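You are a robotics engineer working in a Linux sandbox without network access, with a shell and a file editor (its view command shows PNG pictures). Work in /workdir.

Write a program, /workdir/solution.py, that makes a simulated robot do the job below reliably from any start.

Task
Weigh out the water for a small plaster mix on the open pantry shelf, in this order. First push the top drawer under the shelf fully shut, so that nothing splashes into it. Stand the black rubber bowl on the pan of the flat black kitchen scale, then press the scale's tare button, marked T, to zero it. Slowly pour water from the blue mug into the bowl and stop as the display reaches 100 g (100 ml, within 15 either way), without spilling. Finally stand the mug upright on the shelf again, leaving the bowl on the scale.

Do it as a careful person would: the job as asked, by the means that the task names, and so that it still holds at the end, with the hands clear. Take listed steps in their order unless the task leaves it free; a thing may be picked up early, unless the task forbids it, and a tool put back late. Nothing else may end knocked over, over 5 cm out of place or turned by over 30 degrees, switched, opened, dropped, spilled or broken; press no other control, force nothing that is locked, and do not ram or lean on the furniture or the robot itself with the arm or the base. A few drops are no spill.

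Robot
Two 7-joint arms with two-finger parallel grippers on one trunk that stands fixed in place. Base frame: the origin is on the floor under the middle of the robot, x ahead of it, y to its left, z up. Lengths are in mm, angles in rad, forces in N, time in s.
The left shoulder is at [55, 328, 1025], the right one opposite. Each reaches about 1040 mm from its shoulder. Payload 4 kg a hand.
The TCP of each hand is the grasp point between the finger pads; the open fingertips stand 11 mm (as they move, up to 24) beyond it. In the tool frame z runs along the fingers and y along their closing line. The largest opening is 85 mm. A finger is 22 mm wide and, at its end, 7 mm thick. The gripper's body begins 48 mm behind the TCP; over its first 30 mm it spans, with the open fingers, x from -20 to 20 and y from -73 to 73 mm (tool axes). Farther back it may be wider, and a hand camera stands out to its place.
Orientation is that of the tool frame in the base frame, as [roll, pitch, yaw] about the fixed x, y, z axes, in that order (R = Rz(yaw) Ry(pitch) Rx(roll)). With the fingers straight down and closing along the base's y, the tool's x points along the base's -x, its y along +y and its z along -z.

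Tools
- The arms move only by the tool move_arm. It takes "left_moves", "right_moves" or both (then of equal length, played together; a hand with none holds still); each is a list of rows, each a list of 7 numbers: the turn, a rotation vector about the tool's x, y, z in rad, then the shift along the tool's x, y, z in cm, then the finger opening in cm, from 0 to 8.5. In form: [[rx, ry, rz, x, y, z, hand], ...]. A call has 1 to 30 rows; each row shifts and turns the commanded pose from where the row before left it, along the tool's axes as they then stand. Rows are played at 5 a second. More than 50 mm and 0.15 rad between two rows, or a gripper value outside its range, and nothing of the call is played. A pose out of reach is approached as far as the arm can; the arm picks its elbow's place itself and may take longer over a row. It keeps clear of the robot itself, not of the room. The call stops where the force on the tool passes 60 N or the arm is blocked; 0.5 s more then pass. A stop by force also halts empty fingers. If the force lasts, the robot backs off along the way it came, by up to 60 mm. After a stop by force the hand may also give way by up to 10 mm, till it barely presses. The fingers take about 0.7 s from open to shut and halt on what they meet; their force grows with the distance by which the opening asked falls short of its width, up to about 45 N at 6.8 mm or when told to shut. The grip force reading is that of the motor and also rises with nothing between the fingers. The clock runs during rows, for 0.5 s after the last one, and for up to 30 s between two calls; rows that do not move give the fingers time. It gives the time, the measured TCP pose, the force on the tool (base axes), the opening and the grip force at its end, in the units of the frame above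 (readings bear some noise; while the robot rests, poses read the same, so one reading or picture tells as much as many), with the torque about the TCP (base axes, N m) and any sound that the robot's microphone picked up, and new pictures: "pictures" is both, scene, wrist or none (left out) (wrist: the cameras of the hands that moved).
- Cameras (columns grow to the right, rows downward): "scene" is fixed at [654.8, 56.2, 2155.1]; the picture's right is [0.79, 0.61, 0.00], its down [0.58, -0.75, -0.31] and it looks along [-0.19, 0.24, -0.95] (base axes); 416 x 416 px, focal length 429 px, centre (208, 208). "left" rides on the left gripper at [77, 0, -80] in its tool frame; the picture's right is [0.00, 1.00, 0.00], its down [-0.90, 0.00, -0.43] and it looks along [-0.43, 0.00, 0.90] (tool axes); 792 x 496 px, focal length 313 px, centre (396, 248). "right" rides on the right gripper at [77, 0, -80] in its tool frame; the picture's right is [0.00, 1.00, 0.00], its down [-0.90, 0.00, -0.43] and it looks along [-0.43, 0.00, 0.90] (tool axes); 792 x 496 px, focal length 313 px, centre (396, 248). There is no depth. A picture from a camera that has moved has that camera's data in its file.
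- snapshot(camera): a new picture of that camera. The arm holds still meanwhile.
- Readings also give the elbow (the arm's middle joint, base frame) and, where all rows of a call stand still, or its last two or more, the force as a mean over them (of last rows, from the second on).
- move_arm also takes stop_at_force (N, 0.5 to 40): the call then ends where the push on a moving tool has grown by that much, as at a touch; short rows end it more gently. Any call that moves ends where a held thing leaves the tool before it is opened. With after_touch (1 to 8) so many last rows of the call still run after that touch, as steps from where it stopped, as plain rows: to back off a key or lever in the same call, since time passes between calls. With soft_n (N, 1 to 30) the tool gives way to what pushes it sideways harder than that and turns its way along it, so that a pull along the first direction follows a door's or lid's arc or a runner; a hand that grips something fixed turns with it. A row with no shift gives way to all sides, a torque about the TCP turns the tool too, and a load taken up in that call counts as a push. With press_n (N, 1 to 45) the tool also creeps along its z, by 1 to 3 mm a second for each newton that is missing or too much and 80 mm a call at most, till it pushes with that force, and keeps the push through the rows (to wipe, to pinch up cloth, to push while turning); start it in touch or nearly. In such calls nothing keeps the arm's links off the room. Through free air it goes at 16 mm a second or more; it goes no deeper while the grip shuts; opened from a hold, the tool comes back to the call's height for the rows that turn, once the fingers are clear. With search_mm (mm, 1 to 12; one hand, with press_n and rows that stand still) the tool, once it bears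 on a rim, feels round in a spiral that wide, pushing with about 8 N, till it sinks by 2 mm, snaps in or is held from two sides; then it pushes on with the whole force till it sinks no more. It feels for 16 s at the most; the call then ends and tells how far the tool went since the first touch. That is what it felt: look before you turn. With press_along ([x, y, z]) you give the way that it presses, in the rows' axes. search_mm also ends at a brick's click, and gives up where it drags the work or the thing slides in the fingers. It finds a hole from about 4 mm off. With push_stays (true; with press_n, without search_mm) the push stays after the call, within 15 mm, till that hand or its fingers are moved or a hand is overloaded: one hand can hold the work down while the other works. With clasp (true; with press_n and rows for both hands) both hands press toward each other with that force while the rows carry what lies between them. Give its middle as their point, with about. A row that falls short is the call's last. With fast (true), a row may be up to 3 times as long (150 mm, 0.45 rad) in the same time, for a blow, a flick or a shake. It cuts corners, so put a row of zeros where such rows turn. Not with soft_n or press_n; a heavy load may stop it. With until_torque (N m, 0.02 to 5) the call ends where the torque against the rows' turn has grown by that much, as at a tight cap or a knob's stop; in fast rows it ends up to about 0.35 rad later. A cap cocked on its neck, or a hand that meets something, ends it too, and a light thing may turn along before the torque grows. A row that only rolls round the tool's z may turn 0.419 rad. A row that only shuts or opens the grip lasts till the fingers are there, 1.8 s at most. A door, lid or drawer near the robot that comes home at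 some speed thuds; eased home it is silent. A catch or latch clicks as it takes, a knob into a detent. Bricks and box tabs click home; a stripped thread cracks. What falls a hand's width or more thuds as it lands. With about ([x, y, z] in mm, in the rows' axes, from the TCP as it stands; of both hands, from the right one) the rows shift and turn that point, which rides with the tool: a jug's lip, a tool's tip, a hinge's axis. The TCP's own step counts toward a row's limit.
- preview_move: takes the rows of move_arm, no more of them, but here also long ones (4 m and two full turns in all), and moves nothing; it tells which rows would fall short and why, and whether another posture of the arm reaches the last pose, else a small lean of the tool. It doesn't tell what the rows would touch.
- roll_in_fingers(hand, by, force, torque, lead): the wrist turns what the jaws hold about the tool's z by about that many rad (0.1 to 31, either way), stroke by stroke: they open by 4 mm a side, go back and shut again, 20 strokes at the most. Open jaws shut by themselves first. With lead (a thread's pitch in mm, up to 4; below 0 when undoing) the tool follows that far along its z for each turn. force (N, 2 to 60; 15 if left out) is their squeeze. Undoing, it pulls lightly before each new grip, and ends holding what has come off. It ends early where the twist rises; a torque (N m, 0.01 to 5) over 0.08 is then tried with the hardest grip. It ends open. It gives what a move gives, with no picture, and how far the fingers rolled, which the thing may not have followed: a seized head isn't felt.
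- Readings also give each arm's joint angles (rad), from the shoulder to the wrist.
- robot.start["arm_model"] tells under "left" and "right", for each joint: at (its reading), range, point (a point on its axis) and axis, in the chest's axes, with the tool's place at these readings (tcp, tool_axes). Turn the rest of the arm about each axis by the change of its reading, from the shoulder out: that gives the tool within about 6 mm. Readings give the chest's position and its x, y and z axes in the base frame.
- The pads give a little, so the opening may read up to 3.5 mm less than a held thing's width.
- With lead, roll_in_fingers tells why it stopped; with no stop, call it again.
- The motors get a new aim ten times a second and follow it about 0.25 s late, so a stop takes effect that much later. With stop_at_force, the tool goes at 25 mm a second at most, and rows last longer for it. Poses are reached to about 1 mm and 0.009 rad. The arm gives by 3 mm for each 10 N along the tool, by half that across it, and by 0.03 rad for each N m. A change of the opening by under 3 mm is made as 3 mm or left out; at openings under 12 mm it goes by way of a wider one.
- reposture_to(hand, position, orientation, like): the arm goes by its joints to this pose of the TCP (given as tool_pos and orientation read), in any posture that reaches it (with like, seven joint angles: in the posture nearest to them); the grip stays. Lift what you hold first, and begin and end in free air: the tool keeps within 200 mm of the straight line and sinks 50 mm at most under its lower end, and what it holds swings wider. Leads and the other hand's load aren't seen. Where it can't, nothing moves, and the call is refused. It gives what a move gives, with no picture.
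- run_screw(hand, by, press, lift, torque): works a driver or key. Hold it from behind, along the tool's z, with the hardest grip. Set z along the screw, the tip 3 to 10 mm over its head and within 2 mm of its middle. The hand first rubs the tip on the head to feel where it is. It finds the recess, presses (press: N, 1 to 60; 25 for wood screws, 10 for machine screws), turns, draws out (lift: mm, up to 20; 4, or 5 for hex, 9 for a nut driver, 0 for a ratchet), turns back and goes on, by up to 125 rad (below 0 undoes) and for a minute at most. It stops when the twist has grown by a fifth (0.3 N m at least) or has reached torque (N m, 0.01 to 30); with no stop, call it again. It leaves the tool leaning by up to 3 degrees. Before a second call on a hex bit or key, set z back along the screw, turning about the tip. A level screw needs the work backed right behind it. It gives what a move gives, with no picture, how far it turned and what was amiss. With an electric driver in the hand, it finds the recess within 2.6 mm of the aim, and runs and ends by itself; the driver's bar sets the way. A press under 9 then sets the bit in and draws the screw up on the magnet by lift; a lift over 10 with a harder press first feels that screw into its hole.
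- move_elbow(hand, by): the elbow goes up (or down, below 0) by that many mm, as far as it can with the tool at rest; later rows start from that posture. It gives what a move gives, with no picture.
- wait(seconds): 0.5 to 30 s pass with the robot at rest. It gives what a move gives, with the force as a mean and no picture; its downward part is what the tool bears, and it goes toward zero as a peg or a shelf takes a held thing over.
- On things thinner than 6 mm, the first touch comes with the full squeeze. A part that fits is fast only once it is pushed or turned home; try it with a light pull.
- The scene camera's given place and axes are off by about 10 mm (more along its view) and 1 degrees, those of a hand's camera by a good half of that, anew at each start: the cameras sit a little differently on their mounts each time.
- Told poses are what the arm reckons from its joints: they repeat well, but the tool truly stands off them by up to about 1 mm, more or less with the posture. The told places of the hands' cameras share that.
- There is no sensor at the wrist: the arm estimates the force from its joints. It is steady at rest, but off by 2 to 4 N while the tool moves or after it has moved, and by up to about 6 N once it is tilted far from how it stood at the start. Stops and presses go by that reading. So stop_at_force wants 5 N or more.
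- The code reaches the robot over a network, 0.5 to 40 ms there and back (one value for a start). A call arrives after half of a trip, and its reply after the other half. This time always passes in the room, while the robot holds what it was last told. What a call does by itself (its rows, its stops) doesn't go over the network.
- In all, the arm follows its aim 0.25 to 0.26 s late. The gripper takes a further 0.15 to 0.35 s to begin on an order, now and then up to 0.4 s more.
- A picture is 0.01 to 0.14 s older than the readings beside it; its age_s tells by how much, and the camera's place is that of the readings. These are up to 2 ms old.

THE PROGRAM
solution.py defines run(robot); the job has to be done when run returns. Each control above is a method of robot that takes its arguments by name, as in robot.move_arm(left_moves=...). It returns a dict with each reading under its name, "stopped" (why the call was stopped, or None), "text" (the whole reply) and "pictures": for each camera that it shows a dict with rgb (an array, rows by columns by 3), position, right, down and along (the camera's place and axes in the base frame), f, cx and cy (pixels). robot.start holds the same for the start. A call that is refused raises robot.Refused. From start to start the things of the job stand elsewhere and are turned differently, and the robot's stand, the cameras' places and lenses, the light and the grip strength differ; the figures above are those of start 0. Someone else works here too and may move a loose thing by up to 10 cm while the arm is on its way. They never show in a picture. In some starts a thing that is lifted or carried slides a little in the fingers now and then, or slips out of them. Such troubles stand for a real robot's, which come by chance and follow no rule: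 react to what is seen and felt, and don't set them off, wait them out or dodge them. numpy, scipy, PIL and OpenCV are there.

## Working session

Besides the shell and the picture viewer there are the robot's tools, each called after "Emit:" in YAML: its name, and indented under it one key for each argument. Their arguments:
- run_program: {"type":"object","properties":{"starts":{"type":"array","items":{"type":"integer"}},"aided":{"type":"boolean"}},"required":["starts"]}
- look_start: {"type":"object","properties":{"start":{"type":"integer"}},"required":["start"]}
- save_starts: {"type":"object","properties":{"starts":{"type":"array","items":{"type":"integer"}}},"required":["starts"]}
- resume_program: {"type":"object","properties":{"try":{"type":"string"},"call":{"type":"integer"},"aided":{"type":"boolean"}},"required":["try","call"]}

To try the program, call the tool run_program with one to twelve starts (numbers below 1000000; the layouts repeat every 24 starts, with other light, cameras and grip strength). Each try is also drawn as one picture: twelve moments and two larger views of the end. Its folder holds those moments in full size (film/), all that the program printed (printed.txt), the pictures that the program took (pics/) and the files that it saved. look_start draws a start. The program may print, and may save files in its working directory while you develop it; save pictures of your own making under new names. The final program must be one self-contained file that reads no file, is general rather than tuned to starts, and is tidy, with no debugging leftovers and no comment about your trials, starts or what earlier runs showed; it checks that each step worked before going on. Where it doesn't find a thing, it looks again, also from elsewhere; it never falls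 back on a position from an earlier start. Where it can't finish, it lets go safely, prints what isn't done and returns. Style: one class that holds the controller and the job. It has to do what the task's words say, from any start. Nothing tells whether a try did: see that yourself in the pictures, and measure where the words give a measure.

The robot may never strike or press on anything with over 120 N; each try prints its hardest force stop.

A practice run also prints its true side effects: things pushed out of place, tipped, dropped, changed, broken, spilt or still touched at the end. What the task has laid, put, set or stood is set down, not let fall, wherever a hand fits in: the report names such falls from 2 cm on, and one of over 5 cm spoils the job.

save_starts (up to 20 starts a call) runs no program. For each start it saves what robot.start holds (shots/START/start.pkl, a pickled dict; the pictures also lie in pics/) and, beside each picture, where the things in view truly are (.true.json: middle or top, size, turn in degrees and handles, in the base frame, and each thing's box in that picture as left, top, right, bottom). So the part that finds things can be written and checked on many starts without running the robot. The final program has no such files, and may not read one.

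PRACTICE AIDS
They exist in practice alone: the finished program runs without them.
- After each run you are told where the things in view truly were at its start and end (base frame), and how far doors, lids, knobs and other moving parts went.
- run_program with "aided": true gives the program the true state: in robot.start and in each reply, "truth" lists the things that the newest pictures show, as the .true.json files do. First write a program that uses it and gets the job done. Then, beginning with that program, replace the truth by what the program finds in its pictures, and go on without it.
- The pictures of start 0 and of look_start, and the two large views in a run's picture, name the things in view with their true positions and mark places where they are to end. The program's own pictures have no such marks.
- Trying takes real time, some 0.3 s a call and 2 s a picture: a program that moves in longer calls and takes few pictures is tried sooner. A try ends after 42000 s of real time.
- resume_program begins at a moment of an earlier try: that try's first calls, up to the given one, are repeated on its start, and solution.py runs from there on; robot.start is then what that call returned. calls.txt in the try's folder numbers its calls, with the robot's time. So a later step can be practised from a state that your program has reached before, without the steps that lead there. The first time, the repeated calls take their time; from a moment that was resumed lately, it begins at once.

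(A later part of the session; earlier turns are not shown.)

```bash
cd /workdir/dev; ls -la; cat core.py
```

```text
total 17568
drwxr-xr-x 2 agent agent    4096 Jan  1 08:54 .
drwxr-xr-x 7 agent agent    4096 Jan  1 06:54 ..
-rw-r--r-- 1 agent agent    6857 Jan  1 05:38 act0.py
-rw-r--r-- 1 agent agent   25814 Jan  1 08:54 core.py
-rw-r--r-- 1 agent agent 5748456 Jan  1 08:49 disp.pkl
-rw-r--r-- 1 agent agent    1006 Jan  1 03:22 e1.py
-rw-r--r-- 1 agent agent     542 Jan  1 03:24 e2.py
-rw-r--r-- 1 agent agent    1078 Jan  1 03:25 e3.py
-rw-r--r-- 1 agent agent    2550 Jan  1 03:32 e4.py
-rw-r--r-- 1 agent agent    3747 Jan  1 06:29 exp1.py
-rw-r--r-- 1 agent agent    1616 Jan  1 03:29 g1.py
-rw-r--r-- 1 agent agent    1931 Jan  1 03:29 g2.py
-rw-r--r-- 1 agent agent    2563 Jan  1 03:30 g3.py
-rw-r--r-- 1 agent agent     864 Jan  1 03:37 g4.py
-rw-r--r-- 1 agent agent     678 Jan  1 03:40 g5.py
-rw-r--r-- 1 agent agent    9549 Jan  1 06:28 job.py
-rw-r--r-- 1 agent agent    1212 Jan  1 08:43 lay.py
-rw-r--r-- 1 agent agent 3222442 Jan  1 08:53 m.png
-rw-r--r-- 1 agent agent 2924081 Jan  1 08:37 m2.png
-rw-r--r-- 1 agent agent     293 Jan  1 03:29 m5.pkl
-rw-r--r-- 1 agent agent     234 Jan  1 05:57 mkexp.sh
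-rw-r--r-- 1 agent agent     774 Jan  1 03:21 mont.py
-rw-r--r-- 1 agent agent    1807 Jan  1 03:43 off1.py
-rw-r--r-- 1 agent agent    1723 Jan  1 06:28 off2.py
-rw-r--r-- 1 agent agent     573 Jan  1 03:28 pm.py
-rw-r--r-- 1 agent agent 2946215 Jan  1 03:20 scenes0.png
-rw-r--r-- 1 agent agent 2924081 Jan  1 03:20 scenes12.png
-rw-r--r-- 1 agent agent   16050 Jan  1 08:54 see.py
-rw-r--r-- 1 agent agent    1546 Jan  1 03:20 summ.py
-rw-r--r-- 1 agent agent    2031 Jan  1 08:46 v0.py
-rw-r--r-- 1 agent agent    1584 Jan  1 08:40 v1.py
-rw-r--r-- 1 agent agent    1103 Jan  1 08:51 v10.py
-rw-r--r-- 1 agent agent     772 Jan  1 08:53 v11.py
-rw-r--r-- 1 agent agent    1195 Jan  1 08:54 v12.py
-rw-r--r-- 1 agent agent     501 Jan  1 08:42 v2.py
-rw-r--r-- 1 agent agent    2140 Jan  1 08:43 v3.py
-rw-r--r-- 1 agent agent     795 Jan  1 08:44 v4.py
-rw-r--r-- 1 agent agent     359 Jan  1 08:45 v5.py
-rw-r--r-- 1 agent agent    2290 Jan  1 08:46 v6.py
-rw-r--r-- 1 agent agent    1649 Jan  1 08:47 v7.py
-rw-r--r-- 1 agent agent    1312 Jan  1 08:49 v8.py
-rw-r--r-- 1 agent agent    3030 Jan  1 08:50 v9.py
-rw-r--r-- 1 agent agent     350 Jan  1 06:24 vexp.py
-rw-r--r-- 1 agent agent    1941 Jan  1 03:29 vis.py
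-rw-r--r-- 1 agent agent    5252 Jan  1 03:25 xlib.py
"""Weigh 100 g of water into the rubber bowl on the pantry shelf.

Lengths are in mm and angles in rad. Poses are 4 x 4 frames in the base frame. A thing's frame
lies in the middle of its foot; the mug's x points along its handle and the scale's y away from
its display. The bay's frame lies in the middle of the shelf top, with y pointing into the pantry.
"""
from types import SimpleNamespace

import cv2
import numpy as np
from scipy.optimize import least_squares
from scipy.spatial.transform import Rotation

HANDS = ("left", "right")
LOOSE = ("mug", "scale", "bowl")
DEG = np.pi / 180
X, Y, Z = np.eye(3)

SHELF_HEIGHT = 1034.0
SHELF_HALF = (508.0, 256.0)
SHELF_THICKNESS = 15.0
RAIL_TOP, RAIL_MIDDLE, RAIL_SHUT = -70.0, -80.0, -225.0
SCALE_SIZE = (170.0, 220.0, 18.0)
PAN = (0.0, 18.0, 18.0)
BUTTON = (55.0, -86.0, 21.0)
DISPLAY = (0.0, -86.0, 18.5)
DISPLAY_SIZE = (60.0, 24.0)
# The middle line of each vessel's wall: radius at the foot, radius at the rim, height, half thickness.
WALLS = {"bowl": (50.5, 57.5, 60.0, 2.0), "mug": (37.5, 37.5, 95.0, 1.5)}
HANDLE = np.array([(42, 0, 79), (52, 0, 81), (62, 0, 77), (69, 0, 68), (71, 0, 57), (68, 0, 45),
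                   (61, 0, 35), (52, 0, 28), (42, 0, 24)], float)
HANDLE_RADIUS = 7.0
ABOVE_THINGS = 105.0
CAMERA = np.array([[0, -0.903, -0.43, 77], [1, 0, 0, 0], [0, -0.43, 0.903, -80], [0, 0, 0, 1]])
# Edges of one open finger's pad in the tool frame, the darker side on their left.
PAD_EDGES = [((11, 43.8, -25), (11, 43.8, 5), 9), ((11, 49, 5), (11, 49, -25), 7),
             ((11, 48.5, -27.8), (11, 44.3, -27.8), 4), ((-9, 42.6, -27.8), (9, 42.6, -27.8), 7),
             ((-11, 42.6, 5), (-11, 42.6, -25), 9), ((6, 42.6, 10.8), (-6, 42.6, 10.8), 7),
             ((11, 48, 7.3), (11, 44, 7.3), 4)]
MARGINS = {"walls": 8, "shelf": 8, "drawer": 10, "scale": 8, "bowl": 10, "mug": 10, "handle": 10, "robot": 30}

# For finding each thing: the first search's reach, the thing's radius and its edges' full contrast.
SOUGHT = {"bay": (20, 500, 0.12), "scale": (14, 120, 0.5), "bowl": (12, 0, 0.5), "mug": (12, 65, 0.15),
          "display": (4, 30, 0.5), "pads": (1.5, 0, 0.25)}
# The middle lines of the display's bold letters, in hundredths of the font's size.
GLYPHS = {
    "0": "28,64 16,59 11,46 11,21 17,8 28,5 41,10 45,24 45,47 41,59 28,64",
    "1": "12,56 31,63 29,6 12,5 47,6",
    "2": "11,55 18,62 30,64 42,60 45,50 40,38 17,20 8,7 47,6",
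    "3": "10,56 19,62 29,64 42,59 45,49 34,35 25,35 34,35 47,21 42,8 28,5 18,6 9,14",
    "4": "39,5 40,62 33,61 5,20 50,19",
    "5": "43,64 13,63 11,37 31,40 42,37 47,25 44,12 34,5 21,6 10,12",
    "6": "43,59 31,64 18,61 10,46 11,19 18,8 30,4 42,9 47,22 42,35 33,38 12,36",
    "7": "9,64 46,62 31,35 24,22 21,5",
    "8": "28,36 17,40 10,53 17,61 28,64 40,61 46,53 38,38 17,35 8,19 14,7 28,4 41,7 47,20 39,33 28,36",
    "9": "11,11 24,5 39,8 46,24 44,51 39,61 27,64 13,59 10,44 14,33 27,30 44,33",
    "g": "49,43 26,49 15,44 11,28 14,10 25,5 45,9 49,47 48,-5 41,-14 28,-16 14,-11",
    "-": "9,26 24,26",
}
ADVANCES = {"#": 55.6, " ": 27.8, "g": 61.1, "-": 33.3}
FONT_SIZE, LINE_WIDTH = 21.3, 50.4

WIDE, PINCH_OPEN = 85.0, 34.0
TARGET_GRAMS, ENOUGH_GRAMS, MOST_GRAMS = 100, 92, 115
ROUNDS = 14
LIP_PAST_MIDDLE = ((0, 30, 45, 54, 64, 90), (0, 15, 31, 33, 22, 10))
ASIDES = np.array([-60, -50, -40, -30, -15, 15, 30, 40, 50, 60]) * DEG


def frame(place=(0, 0, 0), turn=(0, 0, 0)):
    """Frames from places and rotation vectors, over any leading axes."""
    place, turn = np.broadcast_arrays(np.asarray(place, float), np.asarray(turn, float))
    out = np.tile(np.eye(4), place.shape[:-1] + (1, 1))
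    out[..., :3, :3] = Rotation.from_rotvec(turn.reshape(-1, 3).copy()).as_matrix().reshape(place.shape + (3,))
    out[..., :3, 3] = place
    return out


def along(axis, amount):
    return frame(place=np.multiply.outer(amount, axis))


def about(axis, angle):
    return frame(turn=np.multiply.outer(angle, axis))


def aim(heading, dip, roll=0.0):
    """The tool pointing toward a heading and dipping under the level, its camera on top."""
    return about(Z, heading) @ about(Y, np.pi / 2 + dip) @ about(Z, np.pi + roll)


def place_of(poses):
    return poses[..., :3, 3]


def heading_of(vectors):
    return np.arctan2(vectors[..., 1], vectors[..., 0])


def turn_of(poses):
    return Rotation.from_matrix(poses[..., :3, :3].reshape(-1, 3, 3)).as_rotvec().reshape(poses.shape[:-2] + (3,))


def carry(poses, points):
    """Points (m, 3) given in each of the frames, in the frames' parent."""
    return np.asarray(points, float) @ np.swapaxes(poses[..., :3, :3], -1, -2) + poses[..., None, :3, 3]


def spoke(radius, height, angle):
    return np.stack([radius * np.cos(angle), radius * np.sin(angle), np.full_like(angle, height)], -1)


def ring(radius, height, count):
    return spoke(radius, height, np.arange(count) * 2 * np.pi / count)


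def choices(*options):
    """Every combination of the options, one flat array for each."""
    return [grid.ravel() for grid in np.meshgrid(*[np.asarray(o, float) for o in options], indexing="ij")]


def chain(*parts):
    """Ways (n, k, 4, 4) from single poses (n, 4, 4) and runs of poses (n, j, 4, 4)."""
    return np.concatenate([p[:, None] if p.ndim == 3 else p for p in parts], 1)


def fill(ways, step=30.0, turn=0.13):
    """The ways with enough poses put in that none is over a step or a turn from the last."""
    out = [ways[:, :1]]
    for start, end in zip(np.swapaxes(ways, 0, 1), np.swapaxes(ways, 0, 1)[1:]):
        shift, spin = place_of(end) - place_of(start), turn_of(np.linalg.inv(start) @ end)
        count = max(1, np.linalg.norm(shift, axis=1).max() / step, np.linalg.norm(spin, axis=1).max() / turn)
        share = np.linspace(0, 1, int(np.ceil(count)) + 1)[1:, None]
        out.append(frame(place=shift[:, None] * share) @ start[:, None] @ frame(turn=spin[:, None] * share))
    return np.concatenate(out, 1)


def box_gap(points, low, high):
    """Signed distance from points to a box."""
    out = np.maximum(np.float32(low) - points, points - np.float32(high))
    return np.linalg.norm(np.maximum(out, 0), axis=-1) + np.minimum(out.max(-1), 0)


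def ball_gap(points, balls):
    """Distance from points to the nearest of some balls (x, y, z, radius)."""
    gap = np.full(points.shape[:-1], np.inf, np.float32)
    x, y, z = np.ascontiguousarray(np.moveaxis(points, -1, 0))
    for bx, by, bz, radius in np.float32(balls):
        np.minimum(gap, np.sqrt((x - bx) ** 2 + (y - by) ** 2 + (z - bz) ** 2) - radius, out=gap)
    return gap


def strokes(line):
    """A line of points as short strokes (..., m, 2, 3)."""
    return np.stack([line[..., :-1, :], line[..., 1:, :]], -2)


def arc(radius, height, middle):
    """Circles as 36 strokes each, anticlockwise, with their middle strokes at these angles."""
    return strokes(spoke(radius, height, middle[:, None] + np.linspace(-np.pi, np.pi, 37)))


def rectangle(width, depth, corner, count):
    """The sides of a rectangle round the origin, anticlockwise, without its corners."""
    x, y = width / 2, depth / 2
    ends = [((x, corner - y, 0), (x, y - corner, 0)), ((x - corner, y, 0), (corner - x, y, 0))]
    half = np.concatenate([strokes(np.linspace(*pair, count + 1)) for pair in ends])
    return np.concatenate([half, -half])


def shifts(xs, ys, zs=(0,)):
    return frame(np.transpose(choices(xs, ys, zs)))


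def glyph(letter):
    """A letter's ink, rows running upward; row 48 lies on the display's middle line."""
    line = np.array([point.split(",") for point in GLYPHS[letter].split()], np.int32) + np.int32([0, 24])
    ink = cv2.polylines(np.zeros((100, 62), np.float32), [line], False, 1, 12)
    return cv2.GaussianBlur(ink, (0, 0), 3)[2:98, :int(ADVANCES.get(letter, ADVANCES["#"]))]


def both_ways(lines):
    return np.concatenate([lines, lines[..., ::-1, :]], -3)


def sample(image, pixels):
    """The image at pixels (..., 2); NaN outside it."""
    flat = np.nan_to_num(np.float32(pixels).reshape(-1, 2), nan=-9)
    rows = np.pad(flat, ((0, -len(flat) % 1024), (0, 0))).reshape(-1, 1024, 2)
    values = cv2.remap(image, rows, None, cv2.INTER_LINEAR, borderValue=np.nan)
    return values.ravel()[:len(flat)].reshape(pixels.shape[:-1])


class WaterWeigher:
    """Shuts the drawer, stands the bowl on the scale, tares, pours and puts the mug back."""

    def __init__(self, robot):
        self.robot = robot
        self.state = robot.start
        self.random = np.random.default_rng(0)
        self.command = {hand: self.pose(hand) for hand in HANDS}
        self.opening = {hand: WIDE for hand in HANDS}
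        self.things = {}
        self.rail = RAIL_SHUT - 300
        self.parked = set()
        self.load = None
        self.shut = self.tared = False
        self.grams = 0
        self.mount = {camera: np.eye(4) for camera in (*HANDS, "scene")}

    # ---- The arms as the planner knows them ----

    def pose(self, hand):
        turn = Rotation.from_euler("xyz", self.state[hand + "_orientation"]).as_rotvec()
        return frame(self.state[hand + "_tool_pos"], turn)

    def joints(self, hand):
        return np.array(self.state[hand + "_joint angles"])

    def limits(self, hand):
        return np.array(self.robot.start["arm_model"][hand]["range"]).T

    def forward(self, hand, joints):
        """Tool poses, and a point on each joint's axis with that axis, for joint angles (n, 7)."""
        model = self.robot.start["arm_model"][hand]
        link = np.tile(frame(self.robot.start["chest position"]), (len(joints), 1, 1))
        points, axes = [], []
        for angle, point, axis in zip((joints - model["at"]).T, np.array(model["point"]), np.array(model["axis"])):
            points.append(link[:, :3, :3] @ point + place_of(link))
            axes.append(link[:, :3, :3] @ axis)
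            twist = np.zeros((4, 4))
            twist[:3, :3], twist[:3, 3] = np.cross(np.eye(3), axis), np.cross(point, axis)
            angle = angle[:, None, None]
            link = link @ (np.eye(4) + np.sin(angle) * twist + (1 - np.cos(angle)) * (twist @ twist))
        tool = frame(model["tcp"], Rotation.from_matrix(np.transpose(model["tool_axes"])).as_rotvec())
        return link @ tool, np.stack(points, 1), np.stack(axes, 1)

    def solve(self, hand, joints, goals, rounds):
        """Least joint motion toward the goals, as the arm does it; also how far off it ends (mm)."""
        for left in range(rounds, -1, -1):
            tool, points, axes = self.forward(hand, joints)
            spin = np.cross(tool[:, :3, :3], goals[:, :3, :3], axis=1).sum(2) / 2
            error = np.hstack([(place_of(goals) - place_of(tool)) / 300, spin])
            if not left:
                return joints, np.abs((tool - goals)[:, :3] * [300, 300, 300, 1]).max((1, 2)), points
            jacobian = np.concatenate([np.cross(axes, place_of(tool)[:, None] - points) / 300, axes], 2)
            square = np.swapaxes(jacobian, 1, 2) @ jacobian + 5e-4 * np.eye(6)
            step = (jacobian @ np.linalg.solve(square, error[..., None]))[..., 0]
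            step /= np.maximum(1, np.abs(step).max(1, keepdims=True) / 0.5)
            joints = np.clip(joints + step, *self.limits(hand))

    @staticmethod
    def fingertip(opening):
        """How far the fingertips stand beyond the TCP."""
        return 57 * np.sqrt(1 - (opening / 114 - 0.11) ** 2) - 33

    def hand_balls(self, opening):
        """The hand as balls (x, y, z, radius) in the tool frame."""
        half, tip = opening / 2, self.fingertip(opening)
        corner, pivot = np.array([half + 24, tip - 52]), np.array([55 + 0.08 * opening, -66 - 0.26 * opening])
        finger = [(7, half + 4, tip - 4, 4), (4, half + 7, tip - 13, 7), (4, half + 7, tip - 23, 7),
                  (4, half + 7, tip - 33, 7), (9, half + 11, tip - 48, 10), (11, half / 2 + 10, tip / 2 - 62, 8),
                  (6, *corner, 9), (6, *(corner + pivot) / 2, 9), (6, *pivot, 9)]
        fingers = [(sx * x, sy * y, z, r) for x, y, z, r in finger for sx in (-1, 1) for sy in (-1, 1)]
        body = [(0, 0, -69, 20), (0, -22, -82, 21), (0, 22, -82, 21), (-40, 0, -102, 22), (82, 0, -100, 21),
                (52, 0, -115, 12), (65, -27, -157, 22), (65, 27, -157, 22), (0, 0, -128, 42), (0, 0, -170, 42),
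                (0, 0, -215, 42), (0, 0, -255, 44), (0, 0, -305, 60)]
        return np.array(fingers + body, float)

    @staticmethod
    def vessel_balls(name):
        """A vessel's outside as small balls in its own frame."""
        foot, rim, height, half = WALLS[name]
        wall = np.vstack([ring(foot + (rim - foot) * s, half + (height - 2 * half) * s, 16) for s in (0, .4, .7, 1)])
        balls = np.column_stack([wall, np.full(len(wall), half)])
        if name == "mug":
            balls = np.vstack([balls, np.column_stack([HANDLE, np.full(len(HANDLE), HANDLE_RADIUS)])])
        return balls

    @staticmethod
    def arm_balls(points):
        """Upper arm and forearm as ball centres and radii, from the points on the joints' axes."""
        shoulder, elbow, wrist = (points[..., k, None, :] for k in (1, 3, 5))
        upper = shoulder + (elbow - shoulder) * np.array([.4, .6, .8, 1])[:, None]
        lower = elbow + (wrist - elbow) * np.array([.25, .5, .75])[:, None]
        return np.concatenate([upper, lower], -2), np.array([50, 50, 55, 70, 55, 50, 55.0])

    def body_balls(self, hand, joints):
        """A whole arm with its hand, coarsely, at each of the joint angles (n, 7)."""
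        tool, points, _ = self.forward(hand, joints)
        centres, radii = self.arm_balls(points)
        coarse = np.array([(0, -40, -15, 35), (0, 40, -15, 35), (0, -42, -68, 40), (0, 42, -68, 40),
                           (75, 0, -105, 32), (-10, 0, -120, 55), (35, 0, -160, 62), (0, 0, -235, 48),
                           (0, 0, -305, 62)], float)
        centres = np.concatenate([centres, carry(tool, coarse[:, :3])], 1)
        return np.column_stack([centres.reshape(-1, 3), np.tile(np.r_[radii, coarse[:, 3]], len(joints))])

    # ---- Clearance ----

    def gap(self, name, points, hand):
        """Distance from points to one kind of obstacle, as it concerns this hand."""
        if name == "robot":
            other = self.other(hand)
            trunk = np.minimum(box_gap(points, (-100, -470, 0), (170, 470, 745)),
                               box_gap(points, (-90, -32, 0), (-26, 32, 2000)))
            arm = ball_gap(points, self.body_balls(other, self.joints(other)[None]))
            return np.minimum(np.minimum(trunk, arm), points[..., 0] + 300)
        owner = {"handle": "mug", "mug": "mug", "bowl": "bowl", "scale": "scale"}.get(name, "bay")
        if owner not in self.things:
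            return np.full(points.shape[:-1], np.inf)
        pose = np.float32(self.things[owner])
        local = (points - place_of(pose)) @ pose[:3, :3]
        wide, deep = SHELF_HALF
        if name == "walls":
            out, inward = wide - np.abs(local[..., 0]), -deep - local[..., 1]
            sides = np.hypot(np.maximum(out, 0), np.maximum(inward, 0)) + np.minimum(np.maximum(out, inward), 0)
            return np.minimum(sides, deep - local[..., 1])
        if name in ("shelf", "things"):
            top = ABOVE_THINGS if name == "things" else 0
            front = -deep - 35 * (name == "things")
            return box_gap(local, (-wide, front, -SHELF_THICKNESS), (wide, deep, top))
        if name == "drawer":
            return box_gap(local, (-wide, self.rail, -1100), (wide, deep, RAIL_TOP))
        if name == "scale":
            half = np.array(SCALE_SIZE) / 2
            return box_gap(local - np.float32(Z * half), -half, half)
        if name == "handle":
            return ball_gap(local, self.vessel_balls("mug")[-len(HANDLE):])
        foot, rim, height, half = WALLS[name]
        level = np.clip(local[..., 2], 0, height - half)
        aside = np.hypot(local[..., 0], local[..., 1]) - foot - (rim - foot) * level / height
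        return np.hypot(aside, local[..., 2] - level) - half

    def crowding(self, hand, centres, radii, margins, ease=8.0):
        """For each row of ball centres a cost that grows near obstacles; infinite within a margin."""
        cost = np.zeros(len(centres))
        centres = np.float32(centres)
        for name, margin in margins.items():
            alive = np.flatnonzero(np.isfinite(cost))
            if margin is not None and len(alive):
                spare = (self.gap(name, centres[alive], hand) - radii).reshape(len(alive), -1).min(1) - margin
                cost[alive] += np.where(spare < 0, np.inf, 2 * np.exp(-np.abs(spare) / ease))
        return cost

    def hand_cost(self, hand, ways, opening, **margins):
        balls = self.hand_balls(opening)
        return self.crowding(hand, carry(fill(ways), balls[:, :3]), balls[:, 3], {**MARGINS, **margins})

    def load_cost(self, hand, ways, name, **margins):
        """The cost of a vessel's own ways, which may start or end on the shelf."""
        balls = self.vessel_balls(name)
        own = {name: None, "shelf": None, "drawer": None, **({"handle": None} if name == "mug" else {})}
        return self.crowding(hand, carry(fill(ways), balls[:, :3]), balls[:, 3], {**MARGINS, **own, **margins})

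    # ---- Planning ----

    @staticmethod
    def other(hand):
        return HANDS[hand == "left"]

    def bearing(self, hand, pose):
        """The heading from this hand's shoulder to a frame."""
        return heading_of(place_of(pose) - self.robot.start["arm_model"][hand]["point"][1])

    def overreach(self, hand, ways):
        """A cost for ways that take the wrist very far from the shoulder or very near it."""
        shoulder = np.add(self.robot.start["arm_model"][hand]["point"][1], self.robot.start["chest position"])
        reach = np.linalg.norm(carry(ways, [(0, 0, -310)])[..., 0, :] - shoulder, axis=-1)
        spare = np.minimum(728 - reach, reach - 265).min(1)
        return np.where(spare < 0, np.inf, 2 * np.exp(-np.abs(spare) / 25))

    def postures(self, hand, ways, from_here=False, tries=8):
        """The arm's cost for each way, and its joint angles along it from the best posture.

        from_here leads the ways on from the present posture.
        """
        count, (low, high) = len(ways), self.limits(hand)
        if from_here:
            steps, tries = fill(chain(np.tile(self.command[hand], (count, 1, 1)), ways)), 1
            joints = np.tile(self.joints(hand), (count, 1))
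        else:
            steps = np.repeat(fill(ways), tries, 0)
            joints = self.random.uniform((-1.5, .2, -2, .8, -1.8, -1.5, -2.2), (1, 1.2, 1, 2, 1.8, 1.5, 2.2),
                                         (count * tries, 7))
            joints[::tries] = self.joints(hand)
        joints = self.solve(hand, joints, steps[:, 0], 3 if from_here else 20)[0]
        track, misses, points = [], [], []
        for goals in np.swapaxes(steps, 0, 1):
            joints, miss, axis_points = self.solve(hand, joints, goals, 2)
            track.append(joints), misses.append(miss), points.append(axis_points)
        track, points = np.stack(track, 1), np.stack(points, 1)
        spare = np.minimum(track - low, high - track).min(1)
        spare[:, 3] = np.minimum(spare[:, 3], track[:, :, 3].min(1) - 0.25)
        pace = np.abs(np.diff(track, axis=1, prepend=track[:, :1])).max((1, 2))
        cost = 3 * np.exp(-spare / 0.15).sum(1) + 12 * pace ** 2 + 0.08 * np.abs(track[:, 0] - self.joints(hand)).sum(1)
        cost += np.maximum(0, SHELF_HEIGHT + 120 - points[:, :, 3, 2].min(1)) / 100
        cost[(np.max(misses, 0) > 2) | (spare.min(1) < (0 if from_here else 0.06)) | (pace > 0.6)] = np.inf
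        alive = np.isfinite(cost)
        if alive.any():
            room = {"walls": 10, "shelf": 10, "drawer": 10, "bowl": 15, "mug": 15, "robot": 15 if from_here else 30}
            cost[alive] += self.crowding(hand, *self.arm_balls(points[alive]), room, ease=25)
        best = cost.reshape(count, tries).argmin(1) + np.arange(count) * tries
        return cost[best], track[best]

    def plan(self, hand, ways, cost, from_here=False, keep=100):
        """The best of the ways: its whole cost, its index and the joint angles along it."""
        cost = cost + self.overreach(hand, ways)
        order = np.argsort(cost)[:np.isfinite(cost).sum()]
        if not len(order):
            return np.inf, None, None
        if len(order) > keep:
            order = order[np.unique((np.linspace(0, 1, keep) ** 2.5 * (len(order) - keep)).astype(int) + np.arange(keep))]
        arm, tracks = self.postures(hand, ways[order], from_here)
        best = np.argmin(cost[order] + arm)
        return cost[order[best]] + arm[best], order[best], tracks[best]

    # ---- Moving ----

    def play(self, hand, steps, **options):
        """Moves through closely spaced poses. Returns why the move was stopped, if it was."""
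        self.parked.discard(hand)
        for first in range(0, len(steps), 30):
            part = steps[first:first + 30]
            moves = np.linalg.inv(np.concatenate([self.command[hand][None], part[:-1]])) @ part
            rows = np.column_stack([turn_of(moves), place_of(moves) / 10, np.full(len(part), self.opening[hand] / 10)])
            self.state = self.robot.move_arm(**{hand + "_moves": rows.tolist()}, **options)
            short = "out of reach" in self.state["text"]
            self.command[hand] = self.pose(hand) if self.state["stopped"] or short else part[-1]
            if short:
                raise RuntimeError(f"the {hand} arm fell short of its way")
            if self.state["stopped"]:
                return self.state["stopped"]
        return None

    def feel(self, hand, goal, force, step=4.0):
        """Moves slowly toward the goal till the push has grown by this force. Tells whether it did."""
        steps = fill(np.array([[self.command[hand], goal]]), step, 0.02)[0, 1:]
        return bool(self.play(hand, steps, stop_at_force=force))

    def go(self, hand, *poses, step=30.0, turn=0.1):
        """Moves through the poses, easing off toward the last; any stop is an error."""
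        steps = fill(np.array([[self.command[hand], *poses]]), step, turn)
        steps = np.concatenate([steps[0, 1:-1], fill(steps[:, -2:], step / 2, turn / 2)[0, 1:]])
        stopped = self.play(hand, steps)
        if stopped:
            raise RuntimeError(stopped)

    def grip(self, hand, opening):
        """Sets the fingers and returns the opening that they come to."""
        self.opening[hand] = opening
        self.play(hand, self.command[hand][None])
        return self.state[hand + "_grip_width"]

    def swing(self, hand, goal):
        """Goes by the joints to a posture, staying above everything that may stand on the shelf."""
        self.parked.discard(hand)
        start = self.joints(hand)
        balls = self.hand_balls(WIDE)
        margins = {"walls": 8, "things": 0, "drawer": 8, "robot": 20}
        for spread in (0.5, 1.0, 1.5):
            vias = (start + goal) / 2 + self.random.normal(size=(120, 7)) * np.linspace(0, spread, 120)[:, None]
            vias = np.clip(vias, *(self.limits(hand) * 0.95 + 0.02))
            tracks = np.concatenate([np.linspace(start, vias, 15, axis=1), np.linspace(vias, goal, 15, axis=1)], 1)
            tools, points, _ = self.forward(hand, tracks[:, 1:-1].reshape(-1, 7))
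            centres, radii = self.arm_balls(points)
            centres = np.concatenate([centres, carry(tools, balls[:, :3])], 1).reshape(len(vias), -1, len(radii) + len(balls), 3)
            cost = self.crowding(hand, centres, np.r_[radii, balls[:, 3]], margins, ease=30)
            cost += 0.5 * np.linalg.norm(np.diff(tracks, axis=1), axis=2).sum(1)
            if np.isfinite(cost.min()):
                break
        else:
            raise RuntimeError(f"no free way for the {hand} arm")
        via = vias[cost.argmin()]
        legs = [(start, goal)] if cost.argmin() == 0 else [(start, via), (via, goal)]
        for first, last in legs:
            for joints in np.linspace(first, last, int(np.abs(last - first).max() / 0.8) + 2)[1:]:
                tool = self.forward(hand, joints[None])[0][0]
                self.state = self.robot.reposture_to(
                    hand=hand, position=place_of(tool).tolist(), like=joints.tolist(),
                    orientation=Rotation.from_matrix(tool[:3, :3]).as_euler("xyz").tolist())
                self.command[hand] = self.pose(hand)
                if self.state["stopped"]:
                    raise RuntimeError(self.state["stopped"])

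    def lifted(self, poses, spare=25.0):
        """The tool poses raised till the whole hand is above everything on the shelf."""
        balls = self.hand_balls(WIDE)
        lowest = (carry(poses, balls[:, :3])[..., 2] - balls[:, 3]).min(-1)
        return along(Z, np.maximum(0, SHELF_HEIGHT + ABOVE_THINGS + spare - lowest)) @ poses

    def park(self, hand):
        """Takes the hand back toward its own shoulder and out to its side."""
        side = 1 if hand == "left" else -1
        swivel, reach, height, dip = choices(np.arange(0, 100, 15) * DEG * side, (420, 500), (1250, 1330), (30 * DEG, 55 * DEG))
        shoulder = np.multiply(self.robot.start["arm_model"][hand]["point"][1], (1, 1, 0))
        ways = chain(frame(shoulder) @ about(Z, swivel) @ along(X, reach) @ along(Z, height) @ aim(0, dip))
        cost = self.hand_cost(hand, ways, WIDE, walls=50, things=40) + np.abs(np.abs(swivel) - 35 * DEG)
        cost += 3 * np.exp(-self.gap("things", place_of(ways[:, 0]), hand) / 100)
        total, _, track = self.plan(hand, ways, cost, keep=30)
        if not np.isfinite(total):
            raise RuntimeError(f"no place to park the {hand} arm")
        self.swing(hand, track[0])
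        self.parked.add(hand)
```

```bash
cd /workdir/dev; cat see.py
```

```text
    # ---- Seeing ----

    def view(self, camera, picture):
        """A picture as how dark and how blue each pixel is, with what the robot itself hides."""
        rgb = cv2.GaussianBlur(np.float32(picture["rgb"]), (0, 0), 0.7)
        rgb /= np.float32(np.median(rgb[rgb.sum(2) >= np.median(rgb.sum(2))] + 1, axis=0))
        axes = np.transpose([picture["right"], picture["down"], picture["along"]])
        view = SimpleNamespace(
            camera=camera, told=frame(picture["position"], Rotation.from_matrix(axes).as_rotvec()),
            f=picture["f"], centre=np.float32([picture["cx"], picture["cy"]]) - 0.5,
            dark=-np.log(rgb.mean(2) + 0.07), blue=np.log((rgb[..., 2] + 0.2) / (rgb[..., 0] + 0.2)), robot=[])
        for hand in HANDS:
            if hand == camera:
                balls = self.hand_balls(self.state[hand + "_grip_width"])[:37]
                balls = np.column_stack([carry(self.pose(hand), balls[:, :3]), balls[:, 3] + 3])
                view.robot += [balls[k:k + 8:2] for k in range(32) if k % 4 < 2] + [balls[36:]]
            else:
                view.robot += list(self.body_balls(hand, self.joints(hand)[None])[:, None] + (0, 0, 0, 15))
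        return view

    def eye(self, view):
        return view.told @ self.mount[view.camera]

    @staticmethod
    def project(view, points):
        """Pixels of points in the camera's frame, and the pixels per mm there."""
        size = np.float32(view.f) / np.where(points[..., 2:] > 20, points[..., 2:], np.float32(np.nan))
        return view.centre + size * points[..., :2], size

    def feature(self, view, name):
        """The image in which a thing stands out, blank where something else is in the way."""
        image = view.blue.clip(0, 0.8) if name == "mug" else view.dark.copy()
        shapes = [] if name == "pads" else list(view.robot)
        for other in {"bay": ("scale", "bowl", "mug"), "scale": ("bowl", "mug"), "bowl": ("mug",)}.get(name, ()):
            if other in self.things:
                balls = self.vessel_balls(other) if other in WALLS else np.insert(
                    np.transpose(choices((-65, 65), (-90, 90), (5,))), 3, 22, 1)
                shapes.append(np.column_stack([carry(self.things[other], balls[:, :3]), balls[:, 3] + 5]))
        for balls in shapes:
            middle, size = self.project(view, carry(np.linalg.inv(self.eye(view)), balls[:, :3]))
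            rim = (middle[:, None] + (size * balls[:, 3:])[:, None] * ring(1.1, 0, 12)[:, :2]).reshape(-1, 2)
            rim = rim[np.isfinite(rim[:, 0])]
            if len(rim):
                cv2.fillConvexPoly(image, cv2.convexHull(np.int32(rim)), np.nan)
        return image

    def outline(self, name, eyes):
        """The edges that a thing shows to eyes (n, 3) in its frame; each has the thing on its left."""
        if name == "pads":
            pad = np.concatenate([strokes(np.linspace(start, end, count)) for start, end, count in PAD_EDGES])
            return np.concatenate([pad, pad[:, ::-1] * (1, -1, 1)])[None]
        if name == "bay":
            x, y = SHELF_HALF
            lines = [np.linspace((-x + 30, y, 0), (x - 30, y, 0), 19)]
            lines += [np.linspace((side, -y + 20, 0), (side, y - 30, 0), 11) for side in (-x, x)]
            lines += [np.linspace((side, y, 30), (side, y, 330), 6) for side in (-x, x)]
            return both_ways(np.concatenate([strokes(line) for line in lines]))[None]
        if name == "display":
            return rectangle(*DISPLAY_SIZE, 2, 8)[None, :, ::-1]
        if name == "scale":
            width, depth, height = SCALE_SIZE
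            sides = rectangle(width, depth, 18, 10)
            outward = np.cross(sides[:, 1] - sides[:, 0], Z)
            facing = ((eyes[:, None] - sides[:, 0]) * outward).sum(2) > 0
            sides = sides + np.where(facing, 3, height - 2)[..., None, None] * Z
            display = rectangle(*DISPLAY_SIZE, 2, 5)[:, ::-1] + DISPLAY
            return np.concatenate([sides, np.broadcast_to(display, (len(eyes), *display.shape))], 1)
        foot, rim, height, half = WALLS[name]
        toward, away = heading_of(eyes), np.hypot(eyes[:, 0], eyes[:, 1]) + 1e-6
        seen = np.arccos(np.minimum(1, (foot + half + (rim - foot) * eyes[:, 2] / height) / away))
        angle = np.radians(np.arange(-175, 180, 10))
        facing = (np.abs(angle) < seen[:, None])[..., None, None]
        lip = arc(rim - half, height, toward) if name == "bowl" else arc(rim + 1, height - 1, toward)[:, :, ::-1]
        sides = [strokes(np.linspace(spoke(foot + half, 2, turn), spoke(rim + half, height - 1, turn), 7, axis=1))
                 for turn in (toward + seen, toward - seen)]
        sides = np.concatenate([sides[0], sides[1][:, :, ::-1]], 1)
        parts = [np.where(facing, arc(foot + half, 2, toward), arc(rim + half, height - 1, toward)),
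                 np.where(facing, lip, np.nan)[:, 9:-9], np.where(seen[:, None, None, None] > 0.9, sides, np.nan)]
        if name == "mug":
            sight = HANDLE - eyes[:, None]
            nearest = -(HANDLE[:, :2] * sight[..., :2]).sum(2) / (sight[..., :2] ** 2).sum(2)
            within = np.sort((np.array([0, height]) - HANDLE[:, 2:]) / sight[..., 2:])
            passing = HANDLE + sight * np.clip(nearest, within[..., 0], within[..., 1])[..., None]
            free = np.hypot(passing[..., 0], passing[..., 1]) > rim + half
            tube = both_ways(strokes(np.where(free[..., None], HANDLE, np.nan)))
            outward = np.cross(tube[:, :, 1] - tube[:, :, 0], eyes[:, None] - tube[:, :, 0])
            parts.append(tube + 5 * (outward / np.linalg.norm(outward, axis=2, keepdims=True))[:, :, None])
        return np.concatenate(parts, 1)

    def trace(self, view, name, poses):
        """A thing's outline at each pose, in the picture: pixels, outward normals, pixels per mm."""
        local = np.linalg.inv(self.eye(view)) @ poses
        lines = self.outline(name, place_of(np.linalg.inv(local)))
        points = np.float32(carry(local, lines.reshape(len(lines), -1, 3))).reshape(len(poses), -1, 2, 3)
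        ends, size = self.project(view, points)
        step = ends[:, :, 1] - ends[:, :, 0]
        normals = step[..., ::-1] * np.float32([-1, 1]) / (np.linalg.norm(step, axis=2, keepdims=True) + 1e-6)
        return (ends[:, :, 0] + ends[:, :, 1]) / 2, normals, size[:, :, 0], lines

    def match(self, view, image, name, poses, reach):
        """How much of a thing's outline shows within reach (mm) at each pose, less what is missing."""
        scores = []
        for first in range(0, len(poses), 2000):
            middles, normals, size, lines = self.trace(view, name, poses[first:first + 2000])
            out = normals * np.maximum(size * reach, 1.5)
            inside = np.max([sample(image, middles + share * out) for share in (-1, -0.5, 0, 0.5, 1)], 0)
            contrast = (inside - sample(image, middles + 2 * out + normals)) / SOUGHT[name][2]
            scores.append(np.nansum(1.5 * np.clip(contrast, 0, 1) - 0.5, 1) / np.isfinite(lines.sum((2, 3))).sum(1))
        return np.concatenate(scores)

    def search(self, view, name, poses):
        """The best matching pose near any of the poses, and its score."""
        image = self.feature(view, name)
        reach, radius, _ = SOUGHT[name]
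        x, y, turn = choices((-1, 0, 1), (-1, 0, 1), (-1, 0, 1) if radius else (0,))
        for reach in reach * 0.7 ** np.arange(4):
            score = self.match(view, image, name, poses, reach)
            best = np.argsort(-score)[:30]
            steps = along(X, x * reach / 2) @ along(Y, y * reach / 2) @ about(Z, turn * reach / 2 / max(radius, 1))
            found, poses = poses[best[0]], (poses[best, None] @ steps).reshape(-1, 4, 4)
        return found, score.max()

    def align(self, view, name, pose, spread, pivot=None, reach=8.0):
        """Fits a thing's outline to the picture's edges. Returns its pose and the share that fits.

        spread is how far it may shift along and turn about the axes of the pivot, or its own.
        """
        image = self.feature(view, name)
        pivot = pose if pivot is None else pivot
        change, before, after = np.zeros(6), np.linalg.inv(self.eye(view)) @ pivot, np.linalg.inv(pivot) @ pose
        for width in (reach, reach / 2, reach / 4):
            pose = pivot @ frame(*(change * spread).reshape(2, 3)) @ after
            middles, normals, size, lines = (part[0] for part in self.trace(view, name, pose[None]))
            offsets = np.maximum(3, size * width) * np.linspace(-1, 1, 41)
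            across = middles[:, None] + offsets[..., None] * normals[:, None]
            inner, outer = (0 * normals, 14 * size * normals) if name == "bay" else (-normals, normals)
            drop = np.mean([sample(image, across + (inner + k * normals[:, ::-1] * (1, -1))[:, None]) -
                            sample(image, across + (outer + k * normals[:, ::-1] * (1, -1))[:, None]) for k in (-1.5, 0, 1.5)], 0)
            strength = np.nan_to_num(drop).max(1) / SOUGHT[name][2]
            good = (strength > 0.15) & np.isfinite(drop[:, 10:31]).all(1)
            edges = across[np.arange(len(across)), np.nan_to_num(drop).argmax(1)][good]
            points, normals = carry(after, lines[good].mean(1)), normals[good]
            slack = (1.2 if name == "bay" else 0.4) + size[good, 0] * width / 8

            def misses(change):
                pixels = self.project(view, carry(before @ frame(*(change * spread).reshape(2, 3)), points))[0]
                return np.nan_to_num(((pixels - edges) * normals).sum(1)) / slack

            def errors(change):
                miss = misses(change)
                return np.r_[np.sign(miss) * np.sqrt(np.log1p(miss ** 2) * np.minimum(1, strength[good])), change]

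            change = least_squares(errors, change, max_nfev=30).x
        return pivot @ frame(*(change * spread).reshape(2, 3)) @ after, np.sum(np.abs(misses(change)) < 2) / np.isfinite(lines.sum((1, 2))).sum()

    def spot(self, view, image, pose, xs, ys):
        """The image on a grid in the xy plane of a frame."""
        points = np.stack([*np.meshgrid(xs, ys), np.zeros((len(ys), len(xs)))], -1)
        return sample(image, self.project(view, carry(np.linalg.inv(self.eye(view)) @ pose, points))[0])

    def look(self, camera, settle=True):
        if settle and camera in HANDS:
            self.state = self.robot.wait(seconds=0.5)
        return self.view(camera, self.robot.snapshot(camera=camera)["pictures"][camera])

    def calibrate(self, view):
        """Finds how a hand's camera sits on its mount from where it sees the open fingers."""
        tool, across = self.pose(view.camera), np.arange(-13, 14, 1.5)
        near = self.eye(view) @ shifts(across, across, np.arange(-20, 21, 2.5)) @ np.linalg.inv(self.eye(view)) @ tool
        pads = self.search(view, "pads", near)[0]
        pivot = pads @ np.linalg.inv(tool) @ self.eye(view)
        pads, share = self.align(view, "pads", pads, (4, 4, 6, .005, .005, .005), pivot, reach=1.6)
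        if share > 0.5:
            self.remount(view, pads, tool)

    def remount(self, view, seen, true):
        """Corrects a camera's place, so that what it saw at one pose lies at another."""
        self.mount[view.camera] = np.linalg.inv(view.told) @ true @ np.linalg.inv(seen) @ self.eye(view)

    def find_bay(self, view):
        """The bay by the shadows in its corners, or None; near where it is known to be, if it is."""
        if "bay" in self.things:
            poses = self.things["bay"] @ shifts(*[np.arange(-50, 51, 25)] * 2)
        else:
            poses = shifts(np.arange(-250, 251, 25), np.arange(650, 1151, 25), [SHELF_HEIGHT])
            poses = (about(Z, np.arange(-162, -17, 3) * DEG)[:, None] @ poses).reshape(-1, 4, 4)
        bay, score = self.search(view, "bay", poses)
        if score < 0.3:
            return None
        if view.camera == "scene":
            return self.align(view, "bay", bay, (8, 8, 8, .008, .008, .008), self.eye(view), reach=20)[0]
        return self.align(view, "bay", bay, (10, 10, 0, 0, 0, .02), reach=20)[0]

    def bound_drawer(self, view):
        """The drawer can't stand out to where the brown floor shows through the plane of its top."""
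        across, depths = np.arange(-350, 351, 10), np.arange(RAIL_SHUT - 300, RAIL_SHUT - 30, 4)
        blue = self.spot(view, view.blue, self.things["bay"] @ along(Z, RAIL_TOP), across, depths)
        floor = np.convolve((blue < -0.12).mean(1) > 0.3, np.ones(7))[:len(depths)] == 7
        self.rail = depths[floor].max(initial=self.rail)

    def settled(self, name, poses):
        """A thing's poses as it stands there, upright, on the scale or on the shelf."""
        places = place_of(poses) * (1, 1, 0) + SHELF_HEIGHT * Z
        if name != "scale" and "scale" in self.things:
            local = carry(np.linalg.inv(self.things["scale"]), places)
            places[(np.abs(local[:, :2]) < np.multiply(SCALE_SIZE[:2], 0.5)).all(1), 2] += SCALE_SIZE[2]
        return frame(places) @ about(Z, heading_of(poses[:, :3, 0]))

    def locate(self, view, name, enough=0.45):
        """Looks for a loose thing where it was, and wherever it may have gone. Tells whether it was seen."""
        reach, radius, _ = SOUGHT[name]
        turns = about(Z, np.linspace(0, 2 * np.pi, max(1, int(0.75 * radius / reach) * 4), endpoint=False))
        poses = self.things["bay"] @ shifts(np.arange(-470, 471, 1.4 * reach), np.arange(-250, 221, 1.4 * reach))
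        last = self.things.get(name)
        if last is not None and view.camera in HANDS:
            poses = poses[np.linalg.norm(place_of(poses) - place_of(last), axis=1) < 170]
        pose, score = self.search(view, name, (self.settled(name, poses)[:, None] @ turns).reshape(-1, 4, 4))
        if last is not None:
            stayed, stayed_score = self.search(view, name, last[None])
            if stayed_score > score - (0.04 if name == "mug" else 0.15):
                pose, score = stayed, stayed_score
        if score >= enough:
            pose = self.align(view, name, pose, (10, 10, 1, .003, .003, 0.2 if radius else 0), reach=6)[0]
            self.things[name] = self.settled(name, pose[None])[0]
        return score >= enough

    def inspect(self, hand, name):
        """Takes a close look at a thing, and notes whatever else shows clearly."""
        view = self.look(hand)
        bay, share = self.align(view, "bay", self.things["bay"], (3, 3, 0, 0, 0, .003), reach=16)
        if share > 0.25:
            self.things["bay"] = bay
        seen = [other for other in LOOSE if self.locate(view, other, 0.4 if other == name else 0.65)]
        if name not in seen:
            raise RuntimeError(f"the {name} is not where it was")
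        return view

    def read(self, view):
        """The grams that the scale's display shows in this view, or None."""
        near = self.things["scale"] @ frame(DISPLAY) @ shifts(*[np.arange(-12, 13, 4)] * 2)
        display = self.search(view, "display", near)[0]
        display = self.align(view, "display", display, (5, 5, 3, .02, .02, .05), reach=3)[0]
        readings = [(0.6, None)]
        for layout in ("# g", "## g", "### g", "-# g", "-## g"):
            advances = np.array([ADVANCES[kind] for kind in layout])
            size = min(FONT_SIZE / 100, LINE_WIDTH / advances.sum())
            letters = []
            for kind, left, advance in zip(layout, np.cumsum(advances) - advances - advances.sum() / 2, advances):
                cell = self.spot(view, view.dark, display, size * (left + np.arange(-4, advance + 2)), size * np.arange(-49, 53))
                letters += [max((cv2.matchTemplate(np.nan_to_num(cell), glyph(letter), cv2.TM_CCOEFF_NORMED).max(), letter)
                                for letter in ("0123456789" if kind == "#" else kind))] if kind != " " else []
            scores, text = zip(*letters)
            readings.append((min(scores), int("".join(text[:-1]))))
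        return max(readings, key=lambda reading: reading[0])[1]
```

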